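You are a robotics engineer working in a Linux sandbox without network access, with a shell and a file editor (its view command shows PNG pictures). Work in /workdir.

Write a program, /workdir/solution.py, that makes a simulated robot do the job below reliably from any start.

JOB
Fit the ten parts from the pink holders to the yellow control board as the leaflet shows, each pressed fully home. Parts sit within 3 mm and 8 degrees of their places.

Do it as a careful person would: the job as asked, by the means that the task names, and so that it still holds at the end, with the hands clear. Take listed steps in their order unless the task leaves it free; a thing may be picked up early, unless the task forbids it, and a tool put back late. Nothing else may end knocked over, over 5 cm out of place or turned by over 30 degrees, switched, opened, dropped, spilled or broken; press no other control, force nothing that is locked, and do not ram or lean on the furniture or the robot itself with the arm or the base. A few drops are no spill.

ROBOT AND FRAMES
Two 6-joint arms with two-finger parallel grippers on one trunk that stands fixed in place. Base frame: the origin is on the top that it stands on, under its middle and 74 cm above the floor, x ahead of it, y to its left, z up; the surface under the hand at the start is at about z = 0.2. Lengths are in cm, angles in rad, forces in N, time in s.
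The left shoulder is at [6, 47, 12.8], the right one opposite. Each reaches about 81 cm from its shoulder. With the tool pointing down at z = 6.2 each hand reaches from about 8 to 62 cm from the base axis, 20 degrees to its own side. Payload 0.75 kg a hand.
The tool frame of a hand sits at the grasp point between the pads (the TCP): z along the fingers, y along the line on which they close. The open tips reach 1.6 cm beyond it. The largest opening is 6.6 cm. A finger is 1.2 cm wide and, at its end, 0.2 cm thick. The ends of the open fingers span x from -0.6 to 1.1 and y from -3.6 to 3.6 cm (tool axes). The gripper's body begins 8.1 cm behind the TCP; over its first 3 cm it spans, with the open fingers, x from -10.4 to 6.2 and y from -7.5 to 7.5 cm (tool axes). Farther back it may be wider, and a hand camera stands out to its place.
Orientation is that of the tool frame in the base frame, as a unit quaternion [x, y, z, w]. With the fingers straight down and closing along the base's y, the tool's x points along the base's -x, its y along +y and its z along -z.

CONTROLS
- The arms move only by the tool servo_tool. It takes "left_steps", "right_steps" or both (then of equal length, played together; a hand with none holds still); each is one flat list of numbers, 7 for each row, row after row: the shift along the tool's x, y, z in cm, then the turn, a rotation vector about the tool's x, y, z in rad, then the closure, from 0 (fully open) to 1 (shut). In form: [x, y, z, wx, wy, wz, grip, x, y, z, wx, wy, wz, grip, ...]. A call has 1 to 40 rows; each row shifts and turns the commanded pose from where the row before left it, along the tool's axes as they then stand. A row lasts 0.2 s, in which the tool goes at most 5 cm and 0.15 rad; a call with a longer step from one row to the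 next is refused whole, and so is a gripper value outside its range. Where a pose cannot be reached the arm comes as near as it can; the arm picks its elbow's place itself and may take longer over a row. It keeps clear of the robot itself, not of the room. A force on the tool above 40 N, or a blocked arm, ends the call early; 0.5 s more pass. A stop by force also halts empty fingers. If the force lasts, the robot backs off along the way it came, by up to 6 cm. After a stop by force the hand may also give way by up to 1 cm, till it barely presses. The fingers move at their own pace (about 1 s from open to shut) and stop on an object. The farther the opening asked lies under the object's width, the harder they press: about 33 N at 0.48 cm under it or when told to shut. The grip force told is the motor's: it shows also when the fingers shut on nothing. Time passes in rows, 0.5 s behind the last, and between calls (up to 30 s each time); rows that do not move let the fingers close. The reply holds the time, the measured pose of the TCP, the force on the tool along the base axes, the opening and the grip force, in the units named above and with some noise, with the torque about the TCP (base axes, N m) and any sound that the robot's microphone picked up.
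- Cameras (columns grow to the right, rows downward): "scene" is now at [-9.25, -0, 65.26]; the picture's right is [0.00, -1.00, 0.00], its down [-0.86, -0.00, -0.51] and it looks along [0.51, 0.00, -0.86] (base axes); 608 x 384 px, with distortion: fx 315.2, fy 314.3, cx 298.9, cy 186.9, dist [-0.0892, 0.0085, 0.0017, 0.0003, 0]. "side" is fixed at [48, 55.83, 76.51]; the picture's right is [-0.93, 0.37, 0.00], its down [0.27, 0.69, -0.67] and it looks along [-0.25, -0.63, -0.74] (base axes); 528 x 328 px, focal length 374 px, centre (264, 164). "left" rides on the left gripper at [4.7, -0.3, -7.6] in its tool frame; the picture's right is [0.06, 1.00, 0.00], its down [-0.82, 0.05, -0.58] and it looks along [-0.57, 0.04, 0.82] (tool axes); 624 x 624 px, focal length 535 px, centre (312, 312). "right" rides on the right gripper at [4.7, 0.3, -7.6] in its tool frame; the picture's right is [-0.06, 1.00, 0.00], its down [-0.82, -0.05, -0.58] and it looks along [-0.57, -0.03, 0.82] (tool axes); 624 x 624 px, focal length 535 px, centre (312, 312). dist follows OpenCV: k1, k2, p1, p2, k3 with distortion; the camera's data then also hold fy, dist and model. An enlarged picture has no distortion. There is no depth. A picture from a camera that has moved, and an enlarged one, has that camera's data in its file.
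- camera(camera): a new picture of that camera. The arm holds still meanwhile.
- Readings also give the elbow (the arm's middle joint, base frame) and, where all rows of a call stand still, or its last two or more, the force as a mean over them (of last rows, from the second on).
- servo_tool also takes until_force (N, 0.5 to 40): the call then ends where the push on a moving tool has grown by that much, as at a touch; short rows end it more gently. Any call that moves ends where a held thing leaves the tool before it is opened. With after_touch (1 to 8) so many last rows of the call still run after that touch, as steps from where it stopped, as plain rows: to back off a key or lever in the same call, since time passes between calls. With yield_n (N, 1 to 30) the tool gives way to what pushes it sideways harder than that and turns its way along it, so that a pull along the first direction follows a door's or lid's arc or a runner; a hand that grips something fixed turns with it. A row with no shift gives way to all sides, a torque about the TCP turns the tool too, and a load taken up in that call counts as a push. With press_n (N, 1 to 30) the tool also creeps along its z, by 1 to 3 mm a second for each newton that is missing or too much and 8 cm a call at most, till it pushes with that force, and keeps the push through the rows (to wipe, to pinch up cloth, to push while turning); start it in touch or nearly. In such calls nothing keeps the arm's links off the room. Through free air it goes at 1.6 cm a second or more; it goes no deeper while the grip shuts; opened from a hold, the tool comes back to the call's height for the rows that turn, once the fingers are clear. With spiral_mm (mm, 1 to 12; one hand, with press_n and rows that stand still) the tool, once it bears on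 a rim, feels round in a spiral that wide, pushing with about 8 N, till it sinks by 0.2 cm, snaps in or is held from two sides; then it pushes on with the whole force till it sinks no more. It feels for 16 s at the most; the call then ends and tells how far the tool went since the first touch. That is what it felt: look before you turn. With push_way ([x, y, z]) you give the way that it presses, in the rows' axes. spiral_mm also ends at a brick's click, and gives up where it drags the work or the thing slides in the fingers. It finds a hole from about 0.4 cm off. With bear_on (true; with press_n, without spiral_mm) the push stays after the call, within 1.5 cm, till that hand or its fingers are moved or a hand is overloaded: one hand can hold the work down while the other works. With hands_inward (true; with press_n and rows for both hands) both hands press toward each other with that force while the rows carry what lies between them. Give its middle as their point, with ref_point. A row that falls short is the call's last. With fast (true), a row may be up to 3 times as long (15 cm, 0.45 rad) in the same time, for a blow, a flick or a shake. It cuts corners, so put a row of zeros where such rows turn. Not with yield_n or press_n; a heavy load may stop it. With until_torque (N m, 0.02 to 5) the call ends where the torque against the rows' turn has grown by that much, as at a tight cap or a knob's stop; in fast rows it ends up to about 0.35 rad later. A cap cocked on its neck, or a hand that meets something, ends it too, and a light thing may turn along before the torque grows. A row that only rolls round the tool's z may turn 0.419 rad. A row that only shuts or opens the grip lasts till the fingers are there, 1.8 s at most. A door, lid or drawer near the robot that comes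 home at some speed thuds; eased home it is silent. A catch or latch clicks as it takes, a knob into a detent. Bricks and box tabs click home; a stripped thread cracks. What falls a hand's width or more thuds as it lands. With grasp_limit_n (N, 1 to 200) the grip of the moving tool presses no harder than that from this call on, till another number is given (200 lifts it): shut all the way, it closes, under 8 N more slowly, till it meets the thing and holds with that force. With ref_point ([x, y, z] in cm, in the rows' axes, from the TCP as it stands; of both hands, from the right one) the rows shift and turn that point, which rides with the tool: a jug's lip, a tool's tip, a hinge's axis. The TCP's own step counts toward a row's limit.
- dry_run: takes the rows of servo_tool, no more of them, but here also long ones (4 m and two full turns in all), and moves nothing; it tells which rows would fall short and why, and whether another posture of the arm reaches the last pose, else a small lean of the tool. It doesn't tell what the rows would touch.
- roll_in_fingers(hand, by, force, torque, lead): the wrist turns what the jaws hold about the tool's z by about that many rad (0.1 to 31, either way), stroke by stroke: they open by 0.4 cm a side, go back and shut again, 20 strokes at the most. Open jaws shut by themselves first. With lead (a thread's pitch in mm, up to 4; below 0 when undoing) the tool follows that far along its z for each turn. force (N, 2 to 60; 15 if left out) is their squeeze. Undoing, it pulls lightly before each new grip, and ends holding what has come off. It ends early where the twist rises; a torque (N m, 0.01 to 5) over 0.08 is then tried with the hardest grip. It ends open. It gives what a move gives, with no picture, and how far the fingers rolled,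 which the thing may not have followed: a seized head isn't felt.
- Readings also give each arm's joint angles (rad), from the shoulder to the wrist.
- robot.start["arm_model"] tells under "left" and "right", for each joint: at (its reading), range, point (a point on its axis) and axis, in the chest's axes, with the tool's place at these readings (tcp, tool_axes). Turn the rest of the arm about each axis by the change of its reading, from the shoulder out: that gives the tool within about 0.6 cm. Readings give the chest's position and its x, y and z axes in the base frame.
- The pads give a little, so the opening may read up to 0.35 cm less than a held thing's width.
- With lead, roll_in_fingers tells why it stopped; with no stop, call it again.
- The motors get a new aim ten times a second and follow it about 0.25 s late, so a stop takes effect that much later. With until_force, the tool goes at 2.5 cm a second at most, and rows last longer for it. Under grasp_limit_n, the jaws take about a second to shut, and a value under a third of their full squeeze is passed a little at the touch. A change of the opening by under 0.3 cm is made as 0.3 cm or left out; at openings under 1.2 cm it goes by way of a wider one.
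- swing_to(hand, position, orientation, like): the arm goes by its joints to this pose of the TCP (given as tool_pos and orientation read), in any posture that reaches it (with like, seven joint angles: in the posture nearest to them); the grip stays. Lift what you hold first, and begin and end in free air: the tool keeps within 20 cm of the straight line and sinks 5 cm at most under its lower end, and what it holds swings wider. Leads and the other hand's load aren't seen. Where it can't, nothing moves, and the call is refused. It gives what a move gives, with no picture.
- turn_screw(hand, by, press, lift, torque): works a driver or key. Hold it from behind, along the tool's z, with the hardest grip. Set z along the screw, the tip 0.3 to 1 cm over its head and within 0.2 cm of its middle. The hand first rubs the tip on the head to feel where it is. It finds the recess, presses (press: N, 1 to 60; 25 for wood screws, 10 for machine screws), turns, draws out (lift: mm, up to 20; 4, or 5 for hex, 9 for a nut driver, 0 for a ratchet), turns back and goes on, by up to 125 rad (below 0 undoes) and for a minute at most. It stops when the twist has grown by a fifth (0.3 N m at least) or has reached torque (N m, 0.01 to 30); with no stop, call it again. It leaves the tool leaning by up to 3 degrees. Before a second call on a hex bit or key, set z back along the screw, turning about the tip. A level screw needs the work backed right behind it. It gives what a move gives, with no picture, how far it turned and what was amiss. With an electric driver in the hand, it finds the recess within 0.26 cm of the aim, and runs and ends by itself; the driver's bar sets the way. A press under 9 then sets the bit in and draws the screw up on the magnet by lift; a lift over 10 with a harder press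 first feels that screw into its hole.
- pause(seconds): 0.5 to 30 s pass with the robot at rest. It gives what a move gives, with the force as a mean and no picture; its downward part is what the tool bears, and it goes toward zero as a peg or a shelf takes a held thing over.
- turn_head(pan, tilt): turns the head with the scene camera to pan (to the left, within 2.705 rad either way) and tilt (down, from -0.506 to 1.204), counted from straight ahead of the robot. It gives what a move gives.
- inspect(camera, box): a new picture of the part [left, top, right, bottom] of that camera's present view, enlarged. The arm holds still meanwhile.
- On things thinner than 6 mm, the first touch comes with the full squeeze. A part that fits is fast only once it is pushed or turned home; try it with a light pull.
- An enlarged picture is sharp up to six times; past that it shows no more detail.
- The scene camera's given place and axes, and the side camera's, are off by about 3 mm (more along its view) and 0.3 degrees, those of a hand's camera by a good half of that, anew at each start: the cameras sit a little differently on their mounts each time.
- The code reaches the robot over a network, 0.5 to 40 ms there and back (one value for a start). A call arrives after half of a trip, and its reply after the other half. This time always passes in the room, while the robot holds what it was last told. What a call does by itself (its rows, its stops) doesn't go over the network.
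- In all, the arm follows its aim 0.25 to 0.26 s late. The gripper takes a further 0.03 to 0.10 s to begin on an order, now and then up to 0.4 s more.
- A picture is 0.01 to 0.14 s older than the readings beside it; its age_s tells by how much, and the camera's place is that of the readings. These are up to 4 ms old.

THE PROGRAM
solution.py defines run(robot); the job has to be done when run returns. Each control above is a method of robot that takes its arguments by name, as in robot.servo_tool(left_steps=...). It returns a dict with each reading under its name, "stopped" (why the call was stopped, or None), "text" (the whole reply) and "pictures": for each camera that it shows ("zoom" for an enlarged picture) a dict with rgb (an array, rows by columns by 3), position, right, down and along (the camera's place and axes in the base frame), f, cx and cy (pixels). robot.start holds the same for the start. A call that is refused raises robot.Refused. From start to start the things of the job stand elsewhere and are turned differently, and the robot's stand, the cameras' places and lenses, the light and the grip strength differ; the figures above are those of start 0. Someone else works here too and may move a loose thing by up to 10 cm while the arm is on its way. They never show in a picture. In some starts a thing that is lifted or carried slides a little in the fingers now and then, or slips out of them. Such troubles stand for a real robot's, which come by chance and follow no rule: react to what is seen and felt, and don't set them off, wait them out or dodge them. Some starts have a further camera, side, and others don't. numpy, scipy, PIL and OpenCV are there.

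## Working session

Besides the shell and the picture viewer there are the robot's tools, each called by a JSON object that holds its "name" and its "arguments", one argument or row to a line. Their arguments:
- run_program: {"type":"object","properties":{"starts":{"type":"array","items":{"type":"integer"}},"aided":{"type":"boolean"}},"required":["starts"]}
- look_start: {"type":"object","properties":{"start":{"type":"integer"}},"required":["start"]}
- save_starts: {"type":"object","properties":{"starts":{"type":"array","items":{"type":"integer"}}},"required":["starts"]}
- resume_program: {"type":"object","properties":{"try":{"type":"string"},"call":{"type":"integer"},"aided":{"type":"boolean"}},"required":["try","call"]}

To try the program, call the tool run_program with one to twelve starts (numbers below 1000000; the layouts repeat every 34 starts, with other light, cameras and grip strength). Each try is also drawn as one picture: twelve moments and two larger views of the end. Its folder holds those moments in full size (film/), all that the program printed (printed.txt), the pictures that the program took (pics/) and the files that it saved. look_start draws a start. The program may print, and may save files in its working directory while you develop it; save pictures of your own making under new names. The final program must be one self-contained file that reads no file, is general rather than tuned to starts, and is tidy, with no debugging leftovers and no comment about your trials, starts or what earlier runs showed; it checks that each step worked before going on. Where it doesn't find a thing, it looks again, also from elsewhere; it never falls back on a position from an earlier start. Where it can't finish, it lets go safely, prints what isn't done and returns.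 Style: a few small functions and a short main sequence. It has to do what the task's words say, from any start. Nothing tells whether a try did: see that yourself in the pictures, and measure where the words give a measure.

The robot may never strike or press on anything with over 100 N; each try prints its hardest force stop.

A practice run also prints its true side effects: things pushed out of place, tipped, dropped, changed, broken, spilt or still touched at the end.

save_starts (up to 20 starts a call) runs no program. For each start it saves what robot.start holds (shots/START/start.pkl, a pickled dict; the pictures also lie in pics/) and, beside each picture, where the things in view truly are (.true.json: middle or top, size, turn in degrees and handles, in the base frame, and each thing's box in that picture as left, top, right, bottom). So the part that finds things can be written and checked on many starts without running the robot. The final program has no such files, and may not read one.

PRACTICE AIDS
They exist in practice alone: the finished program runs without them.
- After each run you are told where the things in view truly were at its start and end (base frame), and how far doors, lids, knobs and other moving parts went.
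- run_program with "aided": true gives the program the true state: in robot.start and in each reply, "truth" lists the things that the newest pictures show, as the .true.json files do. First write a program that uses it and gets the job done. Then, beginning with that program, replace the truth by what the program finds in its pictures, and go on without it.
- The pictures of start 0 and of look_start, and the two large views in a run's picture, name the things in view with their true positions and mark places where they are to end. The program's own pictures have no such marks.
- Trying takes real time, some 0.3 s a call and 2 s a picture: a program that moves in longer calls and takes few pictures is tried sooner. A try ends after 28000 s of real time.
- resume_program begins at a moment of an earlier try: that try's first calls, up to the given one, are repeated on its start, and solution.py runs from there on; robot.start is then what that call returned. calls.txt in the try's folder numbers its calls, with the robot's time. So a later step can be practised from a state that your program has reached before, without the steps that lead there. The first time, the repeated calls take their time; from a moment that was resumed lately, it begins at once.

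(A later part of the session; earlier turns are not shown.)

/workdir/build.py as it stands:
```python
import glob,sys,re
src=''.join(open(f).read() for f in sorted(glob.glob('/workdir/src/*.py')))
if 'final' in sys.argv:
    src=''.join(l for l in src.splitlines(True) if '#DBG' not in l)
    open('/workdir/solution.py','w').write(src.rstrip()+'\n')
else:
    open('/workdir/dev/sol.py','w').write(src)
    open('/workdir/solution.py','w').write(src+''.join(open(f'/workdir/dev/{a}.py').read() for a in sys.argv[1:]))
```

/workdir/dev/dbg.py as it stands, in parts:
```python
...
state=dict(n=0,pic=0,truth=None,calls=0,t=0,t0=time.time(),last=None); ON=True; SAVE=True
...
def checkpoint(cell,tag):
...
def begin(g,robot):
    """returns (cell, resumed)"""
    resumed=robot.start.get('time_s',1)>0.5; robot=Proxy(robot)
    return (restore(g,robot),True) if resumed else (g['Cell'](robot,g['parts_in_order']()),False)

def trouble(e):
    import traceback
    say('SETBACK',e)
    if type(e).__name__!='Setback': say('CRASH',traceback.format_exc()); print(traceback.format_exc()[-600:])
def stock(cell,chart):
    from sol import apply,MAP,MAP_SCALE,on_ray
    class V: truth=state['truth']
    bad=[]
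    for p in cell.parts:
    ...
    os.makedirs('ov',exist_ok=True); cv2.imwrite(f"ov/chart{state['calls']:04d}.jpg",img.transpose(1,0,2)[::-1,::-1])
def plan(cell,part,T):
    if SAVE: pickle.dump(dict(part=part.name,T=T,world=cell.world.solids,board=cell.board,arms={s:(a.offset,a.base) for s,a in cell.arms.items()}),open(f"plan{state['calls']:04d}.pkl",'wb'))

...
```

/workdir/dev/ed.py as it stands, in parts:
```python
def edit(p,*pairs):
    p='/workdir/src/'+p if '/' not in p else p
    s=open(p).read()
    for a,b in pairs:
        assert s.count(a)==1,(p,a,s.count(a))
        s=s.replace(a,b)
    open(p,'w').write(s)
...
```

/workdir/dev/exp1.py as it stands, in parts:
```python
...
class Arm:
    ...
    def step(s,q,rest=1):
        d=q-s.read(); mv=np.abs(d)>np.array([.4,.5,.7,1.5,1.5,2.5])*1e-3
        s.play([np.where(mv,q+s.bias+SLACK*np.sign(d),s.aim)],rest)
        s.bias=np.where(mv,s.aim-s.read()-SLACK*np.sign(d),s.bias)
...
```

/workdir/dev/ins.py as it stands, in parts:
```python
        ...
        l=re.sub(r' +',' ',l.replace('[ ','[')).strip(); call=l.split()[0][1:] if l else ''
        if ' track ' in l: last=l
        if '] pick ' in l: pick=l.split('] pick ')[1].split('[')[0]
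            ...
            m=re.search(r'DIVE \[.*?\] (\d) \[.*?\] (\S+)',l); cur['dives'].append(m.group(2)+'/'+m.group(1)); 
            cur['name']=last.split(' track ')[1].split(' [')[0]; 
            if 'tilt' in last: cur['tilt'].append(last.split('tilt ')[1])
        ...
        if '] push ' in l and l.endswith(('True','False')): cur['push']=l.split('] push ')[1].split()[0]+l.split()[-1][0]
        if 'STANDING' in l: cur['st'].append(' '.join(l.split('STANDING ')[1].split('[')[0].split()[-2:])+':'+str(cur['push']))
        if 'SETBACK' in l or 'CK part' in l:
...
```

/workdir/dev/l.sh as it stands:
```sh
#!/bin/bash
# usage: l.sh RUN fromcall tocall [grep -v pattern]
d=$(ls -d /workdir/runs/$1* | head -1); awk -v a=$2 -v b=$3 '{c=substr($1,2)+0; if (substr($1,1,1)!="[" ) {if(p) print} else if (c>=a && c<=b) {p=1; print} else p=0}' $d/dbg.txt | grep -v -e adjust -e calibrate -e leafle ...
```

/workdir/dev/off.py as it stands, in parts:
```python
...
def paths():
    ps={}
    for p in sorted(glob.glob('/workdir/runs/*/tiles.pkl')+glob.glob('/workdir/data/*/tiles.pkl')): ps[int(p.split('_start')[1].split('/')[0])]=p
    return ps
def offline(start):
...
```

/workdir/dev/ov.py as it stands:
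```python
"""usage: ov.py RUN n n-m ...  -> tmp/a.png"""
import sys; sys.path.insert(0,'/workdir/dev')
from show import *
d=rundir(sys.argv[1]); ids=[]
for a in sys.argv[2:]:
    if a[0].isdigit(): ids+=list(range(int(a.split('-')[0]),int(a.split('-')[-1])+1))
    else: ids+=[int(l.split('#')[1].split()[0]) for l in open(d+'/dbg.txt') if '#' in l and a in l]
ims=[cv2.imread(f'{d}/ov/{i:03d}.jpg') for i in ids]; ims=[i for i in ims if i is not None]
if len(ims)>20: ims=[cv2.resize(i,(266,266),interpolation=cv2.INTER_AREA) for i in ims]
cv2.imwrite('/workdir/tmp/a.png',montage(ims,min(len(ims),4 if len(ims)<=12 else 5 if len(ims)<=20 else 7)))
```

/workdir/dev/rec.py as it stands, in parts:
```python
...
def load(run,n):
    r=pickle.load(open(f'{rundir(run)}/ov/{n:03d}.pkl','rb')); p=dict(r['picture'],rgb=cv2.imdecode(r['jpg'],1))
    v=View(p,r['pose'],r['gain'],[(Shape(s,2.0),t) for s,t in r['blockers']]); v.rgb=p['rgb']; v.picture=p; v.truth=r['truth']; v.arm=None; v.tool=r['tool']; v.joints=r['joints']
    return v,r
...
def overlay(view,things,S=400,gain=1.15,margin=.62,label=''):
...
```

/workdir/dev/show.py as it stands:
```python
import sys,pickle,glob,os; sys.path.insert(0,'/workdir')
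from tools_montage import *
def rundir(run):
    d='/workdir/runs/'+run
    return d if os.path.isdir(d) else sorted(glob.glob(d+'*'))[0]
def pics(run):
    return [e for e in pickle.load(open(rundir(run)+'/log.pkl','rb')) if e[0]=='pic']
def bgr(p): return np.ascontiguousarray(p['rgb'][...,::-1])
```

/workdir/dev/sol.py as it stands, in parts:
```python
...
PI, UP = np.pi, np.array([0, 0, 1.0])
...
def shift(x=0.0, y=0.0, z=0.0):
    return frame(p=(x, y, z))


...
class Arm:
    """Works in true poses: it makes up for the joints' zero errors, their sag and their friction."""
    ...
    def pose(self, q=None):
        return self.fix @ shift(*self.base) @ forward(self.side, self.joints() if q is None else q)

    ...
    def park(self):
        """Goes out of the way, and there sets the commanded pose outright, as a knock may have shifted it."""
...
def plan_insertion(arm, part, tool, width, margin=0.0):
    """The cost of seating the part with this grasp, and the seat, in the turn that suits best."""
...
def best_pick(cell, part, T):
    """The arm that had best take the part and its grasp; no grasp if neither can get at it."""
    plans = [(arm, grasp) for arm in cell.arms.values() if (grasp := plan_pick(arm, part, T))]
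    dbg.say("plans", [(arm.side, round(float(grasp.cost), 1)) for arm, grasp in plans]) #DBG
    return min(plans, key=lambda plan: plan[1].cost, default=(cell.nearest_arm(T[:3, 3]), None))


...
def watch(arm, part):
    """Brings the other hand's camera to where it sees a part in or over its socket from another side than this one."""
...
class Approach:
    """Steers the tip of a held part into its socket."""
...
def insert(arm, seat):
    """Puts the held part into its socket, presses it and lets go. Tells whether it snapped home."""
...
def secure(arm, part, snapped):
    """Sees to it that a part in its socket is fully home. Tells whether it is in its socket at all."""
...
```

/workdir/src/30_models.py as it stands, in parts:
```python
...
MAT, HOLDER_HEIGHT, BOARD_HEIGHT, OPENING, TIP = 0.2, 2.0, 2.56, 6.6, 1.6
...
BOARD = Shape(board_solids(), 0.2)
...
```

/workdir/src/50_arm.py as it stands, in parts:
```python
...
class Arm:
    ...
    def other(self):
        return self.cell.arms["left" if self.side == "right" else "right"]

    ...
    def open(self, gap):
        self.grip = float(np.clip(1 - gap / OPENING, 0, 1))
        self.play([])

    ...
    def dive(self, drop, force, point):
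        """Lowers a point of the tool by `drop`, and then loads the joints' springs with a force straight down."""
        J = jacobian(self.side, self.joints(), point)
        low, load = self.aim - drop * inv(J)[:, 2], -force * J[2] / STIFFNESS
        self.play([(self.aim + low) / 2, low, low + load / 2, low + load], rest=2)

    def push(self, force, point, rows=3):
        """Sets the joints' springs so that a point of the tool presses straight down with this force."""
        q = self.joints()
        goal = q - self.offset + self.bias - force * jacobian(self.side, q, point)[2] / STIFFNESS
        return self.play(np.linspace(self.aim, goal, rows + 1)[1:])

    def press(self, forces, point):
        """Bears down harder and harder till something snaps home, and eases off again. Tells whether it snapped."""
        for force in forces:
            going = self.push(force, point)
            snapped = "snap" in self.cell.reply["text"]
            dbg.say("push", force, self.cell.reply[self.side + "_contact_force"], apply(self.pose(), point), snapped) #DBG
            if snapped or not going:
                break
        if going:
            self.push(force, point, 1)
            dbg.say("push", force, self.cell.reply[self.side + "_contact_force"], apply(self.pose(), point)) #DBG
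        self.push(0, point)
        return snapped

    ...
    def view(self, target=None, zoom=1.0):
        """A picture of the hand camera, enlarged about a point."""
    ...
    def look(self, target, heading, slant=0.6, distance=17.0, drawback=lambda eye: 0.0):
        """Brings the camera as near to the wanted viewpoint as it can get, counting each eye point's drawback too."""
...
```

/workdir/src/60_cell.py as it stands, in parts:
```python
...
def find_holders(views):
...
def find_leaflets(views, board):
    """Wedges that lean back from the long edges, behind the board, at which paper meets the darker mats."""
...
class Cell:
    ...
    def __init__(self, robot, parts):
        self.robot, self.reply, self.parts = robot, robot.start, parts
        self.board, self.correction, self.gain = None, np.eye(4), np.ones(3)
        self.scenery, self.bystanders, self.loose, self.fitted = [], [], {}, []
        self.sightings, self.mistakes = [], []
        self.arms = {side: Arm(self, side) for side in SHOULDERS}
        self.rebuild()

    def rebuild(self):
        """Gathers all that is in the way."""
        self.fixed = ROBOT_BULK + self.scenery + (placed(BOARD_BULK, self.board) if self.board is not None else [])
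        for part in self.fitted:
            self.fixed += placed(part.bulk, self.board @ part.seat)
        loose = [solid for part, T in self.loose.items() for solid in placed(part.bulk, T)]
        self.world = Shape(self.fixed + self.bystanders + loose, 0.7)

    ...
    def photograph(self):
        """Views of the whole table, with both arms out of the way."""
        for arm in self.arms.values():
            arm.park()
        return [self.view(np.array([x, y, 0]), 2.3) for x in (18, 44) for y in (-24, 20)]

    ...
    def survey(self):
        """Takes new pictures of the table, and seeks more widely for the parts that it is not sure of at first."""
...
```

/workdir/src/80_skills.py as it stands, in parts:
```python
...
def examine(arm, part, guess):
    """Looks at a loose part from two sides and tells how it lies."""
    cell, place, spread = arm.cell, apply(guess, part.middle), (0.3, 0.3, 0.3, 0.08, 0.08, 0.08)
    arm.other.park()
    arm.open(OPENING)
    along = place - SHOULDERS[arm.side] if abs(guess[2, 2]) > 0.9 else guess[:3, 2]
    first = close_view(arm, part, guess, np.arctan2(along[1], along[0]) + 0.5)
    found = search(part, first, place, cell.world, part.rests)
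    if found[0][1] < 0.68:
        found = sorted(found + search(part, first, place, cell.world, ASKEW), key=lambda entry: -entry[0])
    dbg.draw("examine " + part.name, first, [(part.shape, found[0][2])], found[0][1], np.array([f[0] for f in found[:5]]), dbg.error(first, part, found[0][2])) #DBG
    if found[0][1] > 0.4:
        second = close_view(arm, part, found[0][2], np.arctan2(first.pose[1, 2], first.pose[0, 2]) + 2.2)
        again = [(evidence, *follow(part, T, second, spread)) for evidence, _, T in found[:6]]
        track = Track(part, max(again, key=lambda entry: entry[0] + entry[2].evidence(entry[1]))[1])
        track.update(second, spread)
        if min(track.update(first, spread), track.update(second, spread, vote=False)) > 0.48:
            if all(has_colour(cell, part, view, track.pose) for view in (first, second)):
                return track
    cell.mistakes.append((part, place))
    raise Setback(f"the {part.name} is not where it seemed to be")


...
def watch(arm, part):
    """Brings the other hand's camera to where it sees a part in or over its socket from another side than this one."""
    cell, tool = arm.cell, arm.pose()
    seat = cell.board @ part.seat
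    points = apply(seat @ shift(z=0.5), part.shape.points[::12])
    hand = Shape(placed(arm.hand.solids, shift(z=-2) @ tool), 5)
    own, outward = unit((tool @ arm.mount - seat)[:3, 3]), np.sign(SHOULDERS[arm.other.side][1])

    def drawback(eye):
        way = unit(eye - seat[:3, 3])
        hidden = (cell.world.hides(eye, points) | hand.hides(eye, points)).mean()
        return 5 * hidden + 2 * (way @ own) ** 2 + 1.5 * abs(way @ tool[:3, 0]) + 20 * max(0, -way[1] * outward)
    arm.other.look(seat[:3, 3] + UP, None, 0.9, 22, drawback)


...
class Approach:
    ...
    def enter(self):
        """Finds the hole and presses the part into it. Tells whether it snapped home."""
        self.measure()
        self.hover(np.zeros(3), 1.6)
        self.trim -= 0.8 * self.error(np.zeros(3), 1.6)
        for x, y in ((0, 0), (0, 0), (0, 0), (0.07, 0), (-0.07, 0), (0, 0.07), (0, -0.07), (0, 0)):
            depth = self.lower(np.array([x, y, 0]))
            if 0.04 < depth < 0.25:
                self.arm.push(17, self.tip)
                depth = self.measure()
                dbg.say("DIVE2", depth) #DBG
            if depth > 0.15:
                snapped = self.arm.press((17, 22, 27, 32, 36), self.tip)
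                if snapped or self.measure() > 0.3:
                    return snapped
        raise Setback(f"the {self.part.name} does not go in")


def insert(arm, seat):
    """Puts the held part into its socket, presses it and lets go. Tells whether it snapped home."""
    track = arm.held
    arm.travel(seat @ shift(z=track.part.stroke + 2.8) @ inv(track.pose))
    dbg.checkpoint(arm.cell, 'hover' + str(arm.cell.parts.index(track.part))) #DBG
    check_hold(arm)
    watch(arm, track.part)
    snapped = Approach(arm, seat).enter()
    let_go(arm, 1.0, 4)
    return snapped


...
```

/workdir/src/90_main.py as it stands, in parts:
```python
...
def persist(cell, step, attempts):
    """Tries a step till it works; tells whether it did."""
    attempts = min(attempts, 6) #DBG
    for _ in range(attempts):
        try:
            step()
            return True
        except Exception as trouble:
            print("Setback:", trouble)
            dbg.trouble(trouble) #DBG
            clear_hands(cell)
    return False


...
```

```bash
cd /workdir
cat > dev/e_ins.py <<'E'


def run(robot):
    cell, _ = dbg.begin(globals(), robot)
    arm = [a for a in cell.arms.values() if a.held][0]; part = arm.held.part
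    try:
        print(secure(arm, part, insert(arm, plan_insertion(arm, part, inv(arm.held.pose), arm.held.width)[1])))
    except Exception as e:
        print(e); dbg.trouble(e)
E
python3 build.py e_ins; grep -a "CK hover[05]" runs/029_start[2345]/dbg.txt | cut -c1-90
```

```text
runs/029_start2/dbg.txt:[229 359s 400r90] CK hover0 call 229
runs/029_start2/dbg.txt:[734 989s 1082r170] CK hover5 call 734
runs/029_start2/dbg.txt:[927 1188s 1317r200] CK hover5 call 927
runs/029_start3/dbg.txt:[133 173s 221r44] CK hover0 call 133
runs/029_start3/dbg.txt:[688 805s 924r125] CK hover5 call 688
runs/029_start3/dbg.txt:[914 1016s 1166r157] CK hover5 call 914
runs/029_start3/dbg.txt:[1032 1164s 1350r196] CK hover5 call 1032
runs/029_start4/dbg.txt:[132 165s 212r42] CK hover0 call 132
runs/029_start4/dbg.txt:[368 409s 499r81] CK hover0 call 368
runs/029_start4/dbg.txt:[862 996s 1163r167] CK hover5 call 862
runs/029_start4/dbg.txt:[949 1110s 1287r183] CK hover5 call 949
runs/029_start4/dbg.txt:[1058 1217s 1413r203] CK hover5 call 1058
runs/029_start5/dbg.txt:[153 204s 250r53] CK hover0 call 153
runs/029_start5/dbg.txt:[355 420s 500r88] CK hover0 call 355
runs/029_start5/dbg.txt:[964 1109s 1294r192] CK hover5 call 964
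runs/029_start5/dbg.txt:[1182 1314s 1554r228] CK hover5 call 1182
```

{"name": "resume_program", "arguments": {
  "try": "029_start5",
  "call": 153,
  "aided": true
}}

```text
start 5: the program ran to its end; ended at 206 s after 1 calls; force stops 0; side effects: cb fuse0 is still touched; picture: runs/031_start5/film.png
truly, at the start (base frame, cm): blue plug-in relay middle [40.2, 10.8, 1.5], turned 31.0 degrees; blue plug-in relay middle [18.0, 2.2, 1.5], turned -171.0 degrees; green controller card middle [33.6, -23.9, 3.2], turned -97.0 degrees; green blade fuse middle [18.0, 29.4, 0.6], turned 156.0 degrees; red blade fuse middle [41.5, -15.1, 0.6], turned 58.0 degrees; orange blade fuse middle [42.2, -5.6, 0.6], turned -172.0 degrees; green terminal plug middle [26.0, 15.0, 0.9], turned -89.0 degrees; grey terminal plug middle [19.6, 11.3, 1.2], turned 120.0 degrees; red display module middle [41.5, -26.3, 1.3], turned 15.0 degrees; black knob middle [14.0, -28.7, 1.0], turned -99.0 degrees; pink parts holder middle [28.2, -23.3, 1.4], turned -97.0 degrees; pink parts holder middle [31.7, 21.8, 1.1], turned -99.0 degrees; control board leaflet middle [56.9, -0.5, 13.4], turned -89.0 degrees; brass thumb nut middle [23.4, 32.2, 0.9], turned 90.0 degrees; copper secondary coil middle [21.6, 41.0, 1.2], turned -86.0 degrees; ferrite bar middle [30.5, 41.0, 0.7], turned -94.0 degrees
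truly, at the end (base frame, cm): blue plug-in relay middle [40.2, 10.8, 1.5], turned 31.0 degrees; blue plug-in relay middle [18.0, 2.2, 1.5], turned -171.0 degrees; green controller card middle [33.6, -23.9, 3.2], turned -97.0 degrees; green blade fuse middle [26.7, 5.5, 8.7], turned 90.0 degrees; red blade fuse middle [41.5, -15.1, 0.6], turned 58.0 degrees; orange blade fuse middle [42.2, -5.6, 0.6], turned -172.0 degrees; green terminal plug middle [26.0, 15.0, 0.9], turned -89.0 degrees; grey terminal plug middle [19.6, 11.3, 1.2], turned 120.0 degrees; red display module middle [41.5, -26.3, 1.3], turned 15.0 degrees; black knob middle [14.0, -28.7, 1.0], turned -99.0 degrees; brass thumb nut middle [23.4, 32.2, 0.9], turned 90.0 degrees; copper secondary coil middle [21.6, 41.0, 1.2], turned -86.0 degrees; pink parts holder middle [31.7, 21.8, 1.1], turned -99.0 degrees; ferrite bar middle [30.5, 41.0, 0.7], turned -94.0 degrees; transformer foot plate middle [23.0, 55.0, 4.2], turned -90.0 degrees; steel clamp yoke middle [32.5, 55.0, 0.7], turned -88.0 degrees
resumed /workdir/runs/029_start5/ck_hover0.pkl
the left arm was held up
```

```bash
cd /workdir && cat runs/031_start5/dbg.txt | cut -c1-250; tail -3 runs/031_start5/calls.txt; tail -2 runs/031_start5/joints.txt | cut -c1-400; sed -n 150,156p runs/029_start5/calls.txt
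```

```text
[356 206s 143r1] OFF [  566.5   -884.19   692.09   -16.38   209.04 -1000.23]
[356 206s 143r1] SETBACK the left arm was held up
152 196.4 s servo_tool
153 204.4 s servo_tool
154 206.3 s servo_tool
356 1 -1.1103474445897163 0.5953201621124967 1.2335343047613208 0.022293300876079215 1.3025146446944955 0.5222588300737518 -0.5410505266891836 -0.2855666260029751 1.926967305159448 0.005821513663693274 1.5103105365821896 -0.4773896644703674 0.5 -1.2 1.6 0.07 -0.04 0.07
150 191.5 s servo_tool
151 191.5 s camera
152 196.4 s servo_tool
153 204.4 s servo_tool
154 204.4 s camera
155 206.1 s servo_tool
156 206.1 s camera
```

{"name": "resume_program", "arguments": {
  "try": "029_start3",
  "call": 133,
  "aided": true
}}

```text
start 3: the program ran to its end; ended at 207 s after 37 calls; force stops 0; side effects: none; picture: runs/032_start3/film.png
truly, at the start (base frame, cm): blue plug-in relay middle [40.1, 0.3, 1.5], turned -13.0 degrees; blue plug-in relay middle [42.4, 28.4, 1.5], turned -90.0 degrees; green controller card middle [28.5, -26.2, 3.2], turned -78.0 degrees; green blade fuse middle [40.9, -12.0, 0.6], turned -90.0 degrees; red blade fuse middle [42.3, -26.8, 0.6], turned -174.0 degrees; orange blade fuse middle [38.0, 13.8, 0.6], turned -30.0 degrees; green terminal plug middle [40.1, 5.8, 0.9], turned -28.0 degrees; grey terminal plug middle [32.4, 16.0, 0.9], turned -11.0 degrees; red display module middle [15.5, -14.3, 1.1], turned -107.0 degrees; black knob middle [39.2, -18.7, 1.0], turned -88.0 degrees; control board leaflet middle [55.8, -0.4, 13.4], turned -95.0 degrees; pink parts holder middle [28.5, 23.2, 1.1], turned -93.0 degrees; pink parts holder middle [23.3, -27.4, 1.4], turned -78.0 degrees; brass thumb nut middle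 [23.4, 32.2, 0.9], turned 90.0 degrees; ferrite bar middle [30.4, 41.0, 0.7], turned -94.0 degrees; copper secondary coil middle [21.6, 41.0, 1.2], turned -86.0 degrees
truly, at the end (base frame, cm): blue plug-in relay middle [40.1, 0.3, 1.5], turned -13.0 degrees; blue plug-in relay middle [42.4, 28.4, 1.5], turned -90.0 degrees; green controller card middle [28.5, -26.2, 3.2], turned -78.0 degrees; green blade fuse middle [26.7, 5.8, 4.6], turned -90.0 degrees; red blade fuse middle [42.3, -26.8, 0.6], turned -174.0 degrees; orange blade fuse middle [38.0, 13.8, 0.6], turned -30.0 degrees; green terminal plug middle [40.1, 5.8, 0.9], turned -28.0 degrees; grey terminal plug middle [32.4, 16.0, 0.9], turned -11.0 degrees; red display module middle [15.5, -14.3, 1.1], turned -107.0 degrees; black knob middle [39.2, -18.7, 1.0], turned -88.0 degrees; control board leaflet middle [55.8, -0.4, 13.4], turned -95.0 degrees; pink parts holder middle [28.5, 23.2, 1.1], turned -93.0 degrees; pink parts holder middle [23.3, -27.4, 1.4], turned -78.0 degrees; brass thumb nut middle [23.4, 32.2, 0.9], turned 90.0 degrees; copper secondary coil middle [21.6, 41.0, 1.2], turned -86.0 degrees; ferrite bar middle [30.4, 41.0, 0.7], turned -94.0 degrees
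resumed /workdir/runs/029_start3/ck_hover0.pkl
True
```

```bash
cd /workdir && W=200 dev/l.sh 032 0 9999 'push\|two '; python3 dev/ov.py 032 1000 two STANDING 2>&1 | tail -1; grep -a "two " runs/032*/dbg.txt | sed 's/.*two//' | cut -c1-120 | head -12
```

```text
134 CK hover0 call 134
135 #73 track green fuse 0.68 [] true [26.7, 6.1, 7.6] err [-0.01 0.05 -0.16] yaw -0 tilt 1/4
135 held [0.14 -0.06 2.8 ] 0.79
138 MEASURE 0.71 0.30 0.32 [-0.09 -0.05 -0.02 0.03 -0.04 -0. ] off [-0.11 0.11 1.95] [-1.66 2.64 0.72]
140 seat 0.52 off [0.07 0.12 0.03]
143 MEASURE 0.72 0 0.32 [0.03 -0.04 0.02 0.03 0.01 0. ] off [0.12 -0.27 1.23] [-0.26 1.21 0.16]
146 seat 0.53 off [0.01 -0.09 0.08]
149 seat 0.53 off [0.02 -0.14 0.04]
152 seat 0.50 off [0.03 -0.05 0.1 ]
155 MEASURE 0.72 0.30 0.37 [-0.06 0.04 0.18 -0.01 0. -0. ] off [0.08 -0.08 -0.24] [-0. -0.92 0.03]
155 DIVE [0 0] 2 [0.03 -0.05 0.1 ] 0.24 [-2.1, 3.7, 11.7]
158 MEASURE 0.70 0.30 0.38 [0.06 -0.03 -0.17 0.01 -0.02 -0. ] off [-0.08 0.01 -0.65] [-1.23 0.04 0.15]
158 DIVE2 0.65
163 REPLY left None ['heard: snap']
169 #82 STANDING green fuse 0.06 0.77 [0.01 0.02 0.06 -0.02 -0. 0. ] 9.06
169 #83 STANDING green fuse 0.06 0.74 [0.01 0.02 0.06 -0.02 -0. 0. ] 7.42
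[ WARN:0@0.010] global loadsave.cpp:275 findDecoder imread_('/workdir/runs/032_start3/ov/1000.jpg'): can't open/read file: check file path/integrity
 green fuse 0.65 true [26.7, 6.0, 7.7] err [ 0.01  0.   -0.1 ] yaw -0 tilt 3/4
 green fuse 0.76 true [26.7, 6.0, 7.7] err [ 0.01  0.   -0.1 ] yaw -0 tilt 3/4
 green fuse 0.70 true [26.9, 5.5, 7.0] err [ 0.01  0.08 -0.12] yaw 0 tilt 1/1
 green fuse 0.75 true [26.9, 5.5, 7.0] err [ 0.01  0.08 -0.12] yaw 0 tilt 1/1
 green fuse 0.74 true [26.8, 5.8, 5.7] err [-0.   -0.03 -0.29] yaw -0 tilt 1/1
 green fuse 0.70 true [26.7, 5.8, 5.4] err [ 0.1  -0.03  0.01] yaw -0 tilt 1/1
 green fuse 0.77 true [26.7, 5.8, 5.2] err [-0.03  0.09 -0.19] yaw 0 tilt 1/2
 green fuse 0.63 true [26.7, 5.8, 5.2] err [-0.03  0.09 -0.19] yaw 0 tilt 1/2
```

```bash
cd /workdir && python3 dev/ov.py 032 74-83; python3 - <<'E'
import sys; sys.path.insert(0,'dev')
from rec import *
ims=[]
for n in (78,79):
    v,r=load('032',n); print(v.eye,v.pose[:3,2]); ims.append(overlay(v,[(BOARD,shift(*[26.9,-1.9,2.56]))],S=700,margin=3))
a=cv2.imread('tmp/a.png'); b=np.hstack(ims); b=cv2.copyMakeBorder(b,0,0,0,a.shape[1]-b.shape[1],0)
cv2.imwrite('tmp/a.png',np.vstack([a[:800],b]))
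E
```

```text
[25.93 10.41 15.61] [ 0.08 -0.58 -0.81]
[ 42.8  -11.75  18.55] [-0.58  0.65 -0.5 ]
```

View /workdir/tmp/a.png

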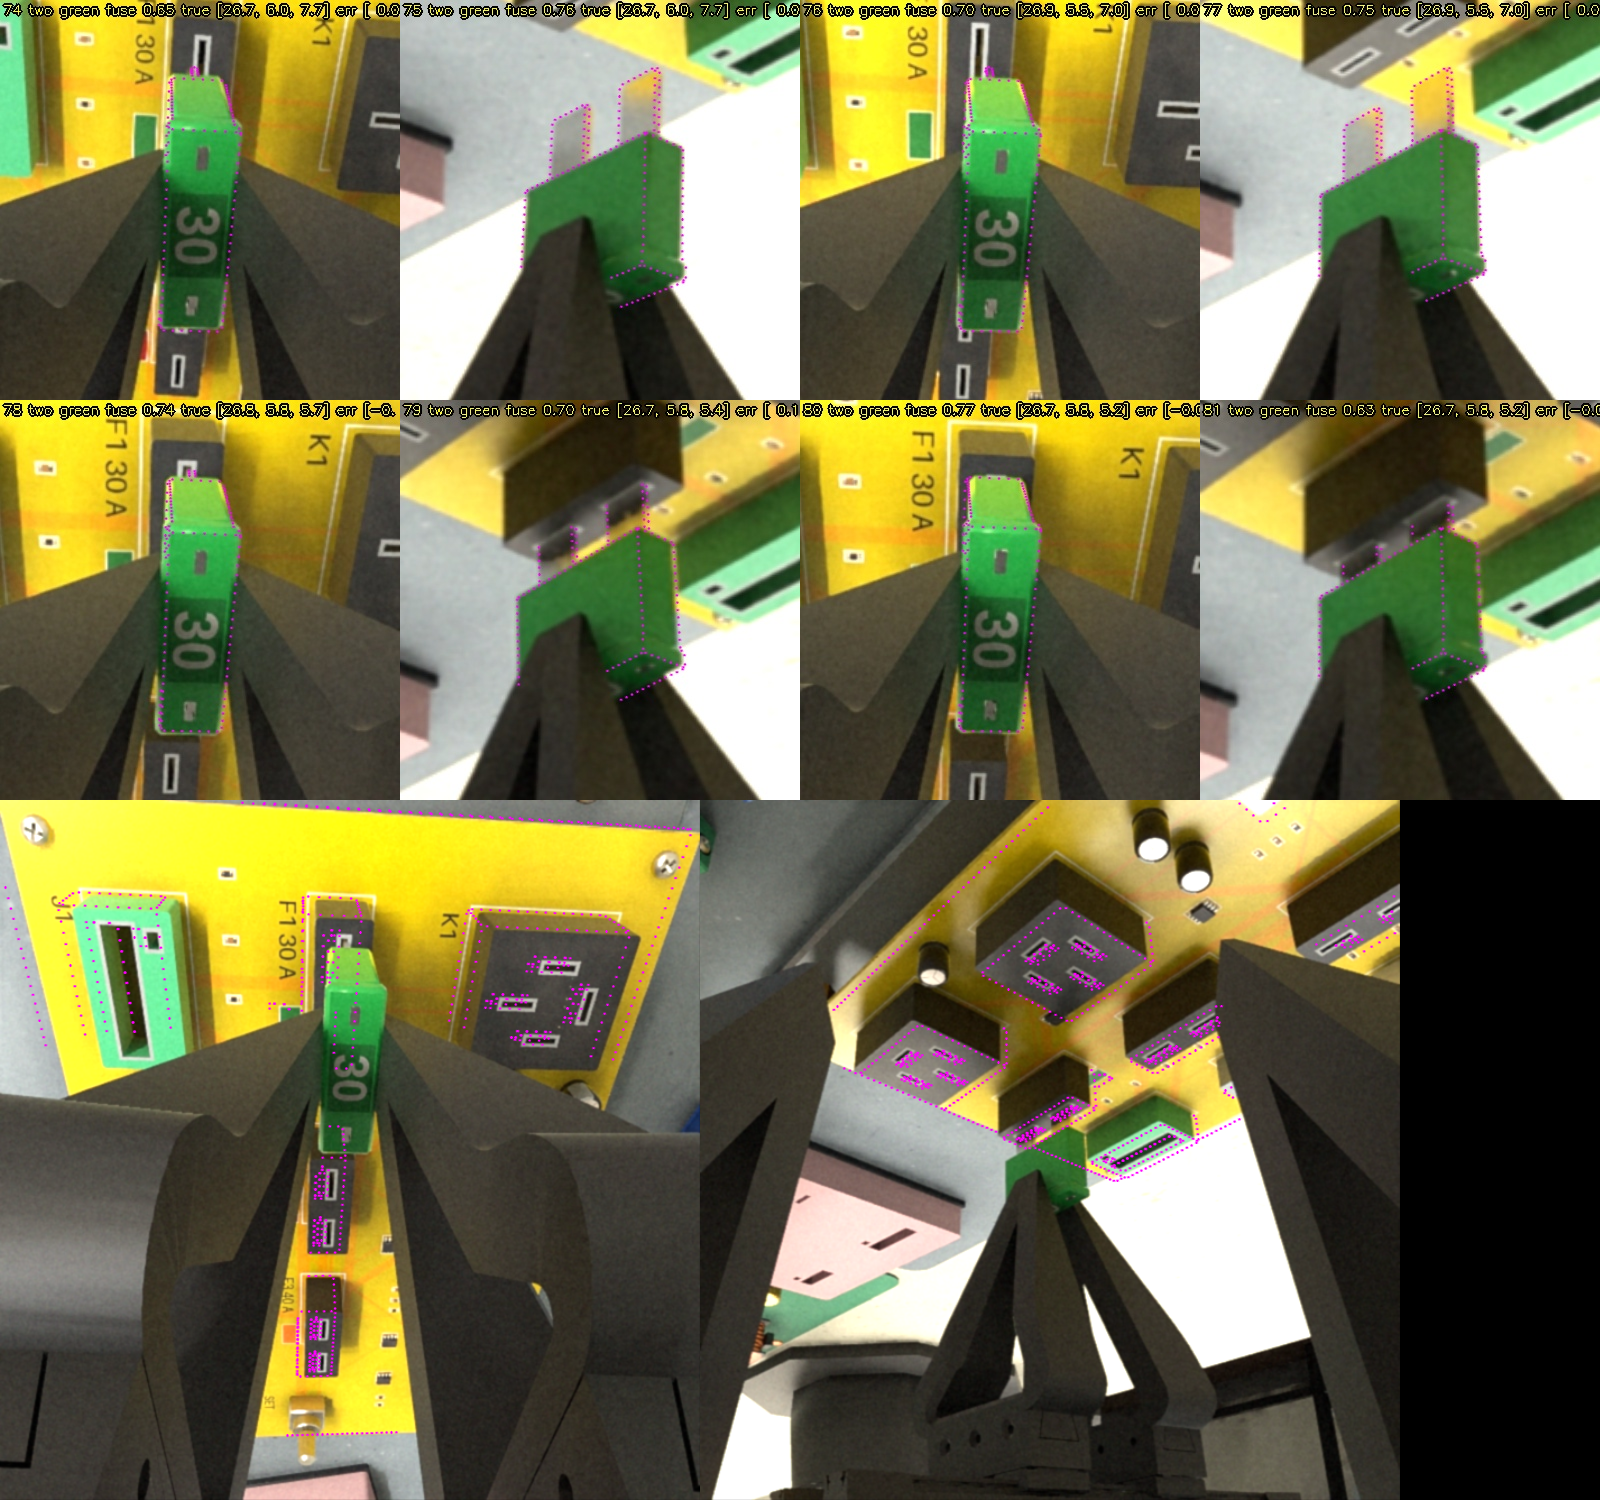

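```bash
cd /workdir && python3 - <<'E'
import sys,re; sys.path.insert(0,'dev'); from ed import *
edit('50_arm.py',('low + load / 2, low + load], rest=2)','low + load / 2, low + load], rest=5)'),
 ('''    def push(self, force, point, rows=3):''','''    def push(self, force, point, rows=3, rest=1):'''),('rows + 1)[1:])\n\n    def press','rows + 1)[1:], rest)\n\n    def press'),
 ('        self.push(0, point)\n','        self.push(0, point, rest=3)\n'))
edit('80_skills.py',('self.arm.push(17, self.tip)','self.arm.push(17, self.tip, rest=4)'),
 ('''    arm.other.look(seat[:3, 3] + UP''','''    arm.other.open(OPENING)
    arm.other.look(seat[:3, 3] + UP'''),
 ('np.arctan2(along[1], along[0]) + 0.5)','np.arctan2(along[1], along[0]) + 0.5 + 1.1 * cell.setbacks)'),
 ("dbg.checkpoint(arm.cell, 'hover' + str(arm.cell.parts.index(track.part)))","dbg.checkpoint(arm.cell, f\"hover{arm.cell.parts.index(track.part)}_{dbg.state['calls']}\")"))
edit('60_cell.py',('self.sightings, self.mistakes = [], []','self.sightings, self.mistakes, self.setbacks = [], [], 0'))
edit('90_main.py',('''    for _ in range(attempts):
        try:
            step()''','''    for cell.setbacks in range(attempts):
        try:
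            step()'''))
edit('dev/dbg.py',('''    class V: truth=state['truth']
''','''    if SAVE and not cell.fitted and not os.path.exists('tiles.pkl') and not state.get('t',0)>60: mosaic(cell)
'''),('''def plan(cell''','''def mosaic(cell):
    log = dict(start=cell.robot.start, board=cell.board, correction=cell.correction, gain=cell.gain, overview=cell.overview, reply=cell.reply, fine=[])
    def pack(v):
        return dict({k: x for k, x in v.picture.items() if k != 'rgb'}, jpg=cv2.imencode('.jpg', v.rgb, [cv2.IMWRITE_JPEG_QUALITY, 98, cv2.IMWRITE_JPEG_SAMPLING_FACTOR, cv2.IMWRITE_JPEG_SAMPLING_FACTOR_444])[1])
    log['tiles'] = [pack(v) for v in cell.photograph()]
    truth = {}
    for x, ys in ((11, (-32, -16, 0, 16, 32)), (22, (-35, -17, 0, 17, 35)), (35, (-30, -10, 10, 30)), (51, (-33, -11, 11, 33))):
        for y in ys:
            v = cell.view(np.array([x, y, 0.5]), 5)
            log['fine'].append(pack(v))
            for t in v.truth or []: truth[t['name'], tuple(t.get('centre', ()))] = t
    log['truth'] = list(truth.values())
    pickle.dump(log, open('tiles.pkl', 'wb'))
def plan(cell'''))
edit('dev/ins.py',("        if ' track ' in l: last=l","        if ' two ' in l: last=l"),("last.split(' track ')[1].split(' [')[0]","last.split(' two ')[1].split(' true')[0]"),
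 ("if 'STANDING' in l: cur['st']","if 'STANDING' in l and not (cur['st'] and call==cur.get('sc')): cur['sc']=call; cur['st']"))
E
cat > dev/t_picks.py <<'E'
from off import *
dbg.say=lambda *a:None; dbg.stock=lambda *a:None
import os
for s in ([int(a) for a in sys.argv[1:]] or paths()):
    cell=offline(s); out=[]; t0=time.process_time()
    f=f'/workdir/tmp/loose{s}.pkl'
    if not os.path.exists(f): cell.survey(); pickle.dump({p.name:T for p,T in cell.loose.items()},open(f,'wb'))
    loose=pickle.load(open(f,'rb')); cell.scenery=find_holders(cell.tiles)+find_leaflets(cell.tiles,cell.board)
    cell.loose={p:loose[p.name] for p in cell.parts if p.name in loose}
    for p in cell.parts:
        if p in cell.loose:
            T=cell.loose.pop(p); cell.rebuild(); arm,g=best_pick(cell,p,T)
            out.append(f"{arm.side[0]}{g.cost:.1f}/{g.width:.1f}" if g else f'NOGRASP({p.name})')
        else: out.append('UNSEEN')
        cell.fitted.append(p)
    print(s,f'{time.process_time()-t0:.0f}s',' '.join(out),flush=True)
E
python3 build.py; cd dev; (python3 t_picks.py 34 35 36 37 38 39 > /tmp/o1 &  python3 t_picks.py 40 41 42 43 44 45 > /tmp/o2; wait); cat /tmp/o1 /tmp/o2; cd ..; rm -rf runs/03[12]*/pics; free -m
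```

```text
34 53s r4.5/2.9 r3.1/2.9 l2.6/2.9 l6.4/2.6 l2.7/2.6 r1.5/5.0 l3.9/3.0 l5.1/2.2 r8.4/4.6 r0.3/2.0
35 52s l8.2/3.4 l3.1/2.9 l2.9/2.9 l8.7/2.6 r3.8/2.6 r1.5/5.0 l3.8/3.0 l8.6/1.4 r1.4/4.6 r7.2/2.0
36 35s l5.6/2.9 r6.4/3.4 l2.6/2.9 r7.1/2.6 l3.7/2.6 r1.5/5.0 r3.0/3.0 l7.1/2.5 r2.8/4.6 r0.1/2.0
37 44s r2.6/2.9 r2.6/2.9 l2.6/2.9 l9.0/2.6 l3.0/2.6 r1.5/5.0 l3.5/3.0 l3.2/2.2 r2.6/4.6 r0.1/2.0
38 43s l4.7/2.9 r2.6/2.9 l2.8/2.9 l6.8/2.6 r3.5/2.6 r1.3/5.0 l3.5/3.0 l3.1/2.2 r0.7/2.2 r0.3/2.0
39 59s l4.3/2.9 r2.6/2.9 r4.1/2.9 l6.0/2.6 l5.1/3.6 r1.5/5.0 l5.6/2.5 l5.4/2.2 r2.5/4.6 r8.8/2.0
40 48s r4.4/2.9 r2.6/2.9 l10.1/2.9 r8.1/3.6 l2.8/2.6 r1.5/5.0 l3.5/3.0 r3.3/2.2 r8.7/4.6 r8.9/2.0
41 52s l6.7/2.9 r4.6/2.9 l2.6/2.9 l5.4/2.6 l3.7/2.6 r1.3/5.0 r2.0/3.0 l7.1/2.2 r1.0/4.6 r8.0/2.0
42 47s l5.7/2.9 r2.6/2.9 l2.6/2.9 l6.7/2.6 r2.7/2.6 r1.5/5.0 l4.9/3.0 l3.2/2.2 r2.5/4.6 r0.1/2.0
43 37s r4.0/2.9 r3.3/2.9 l2.6/2.9 l8.7/2.6 l4.2/2.6 r1.6/5.0 r4.0/3.0 r3.5/2.2 r2.8/4.6 r0.1/2.0
44 50s l4.2/2.9 r2.6/2.9 l2.6/2.9 l6.1/2.6 l4.0/2.6 r1.5/5.0 r2.5/3.0 r4.2/2.2 r2.7/4.6 r0.0/2.0
45 47s r2.6/2.9 l2.6/2.9 l2.6/2.9 r2.5/2.6 l3.1/2.6 r1.3/5.0 r2.9/3.0 l5.3/2.2 r2.5/4.6 r0.3/2.0
               total        used        free      shared  buff/cache   available
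Mem:            3984         452        3391          13         396        3532
Swap:              0           0           0
```

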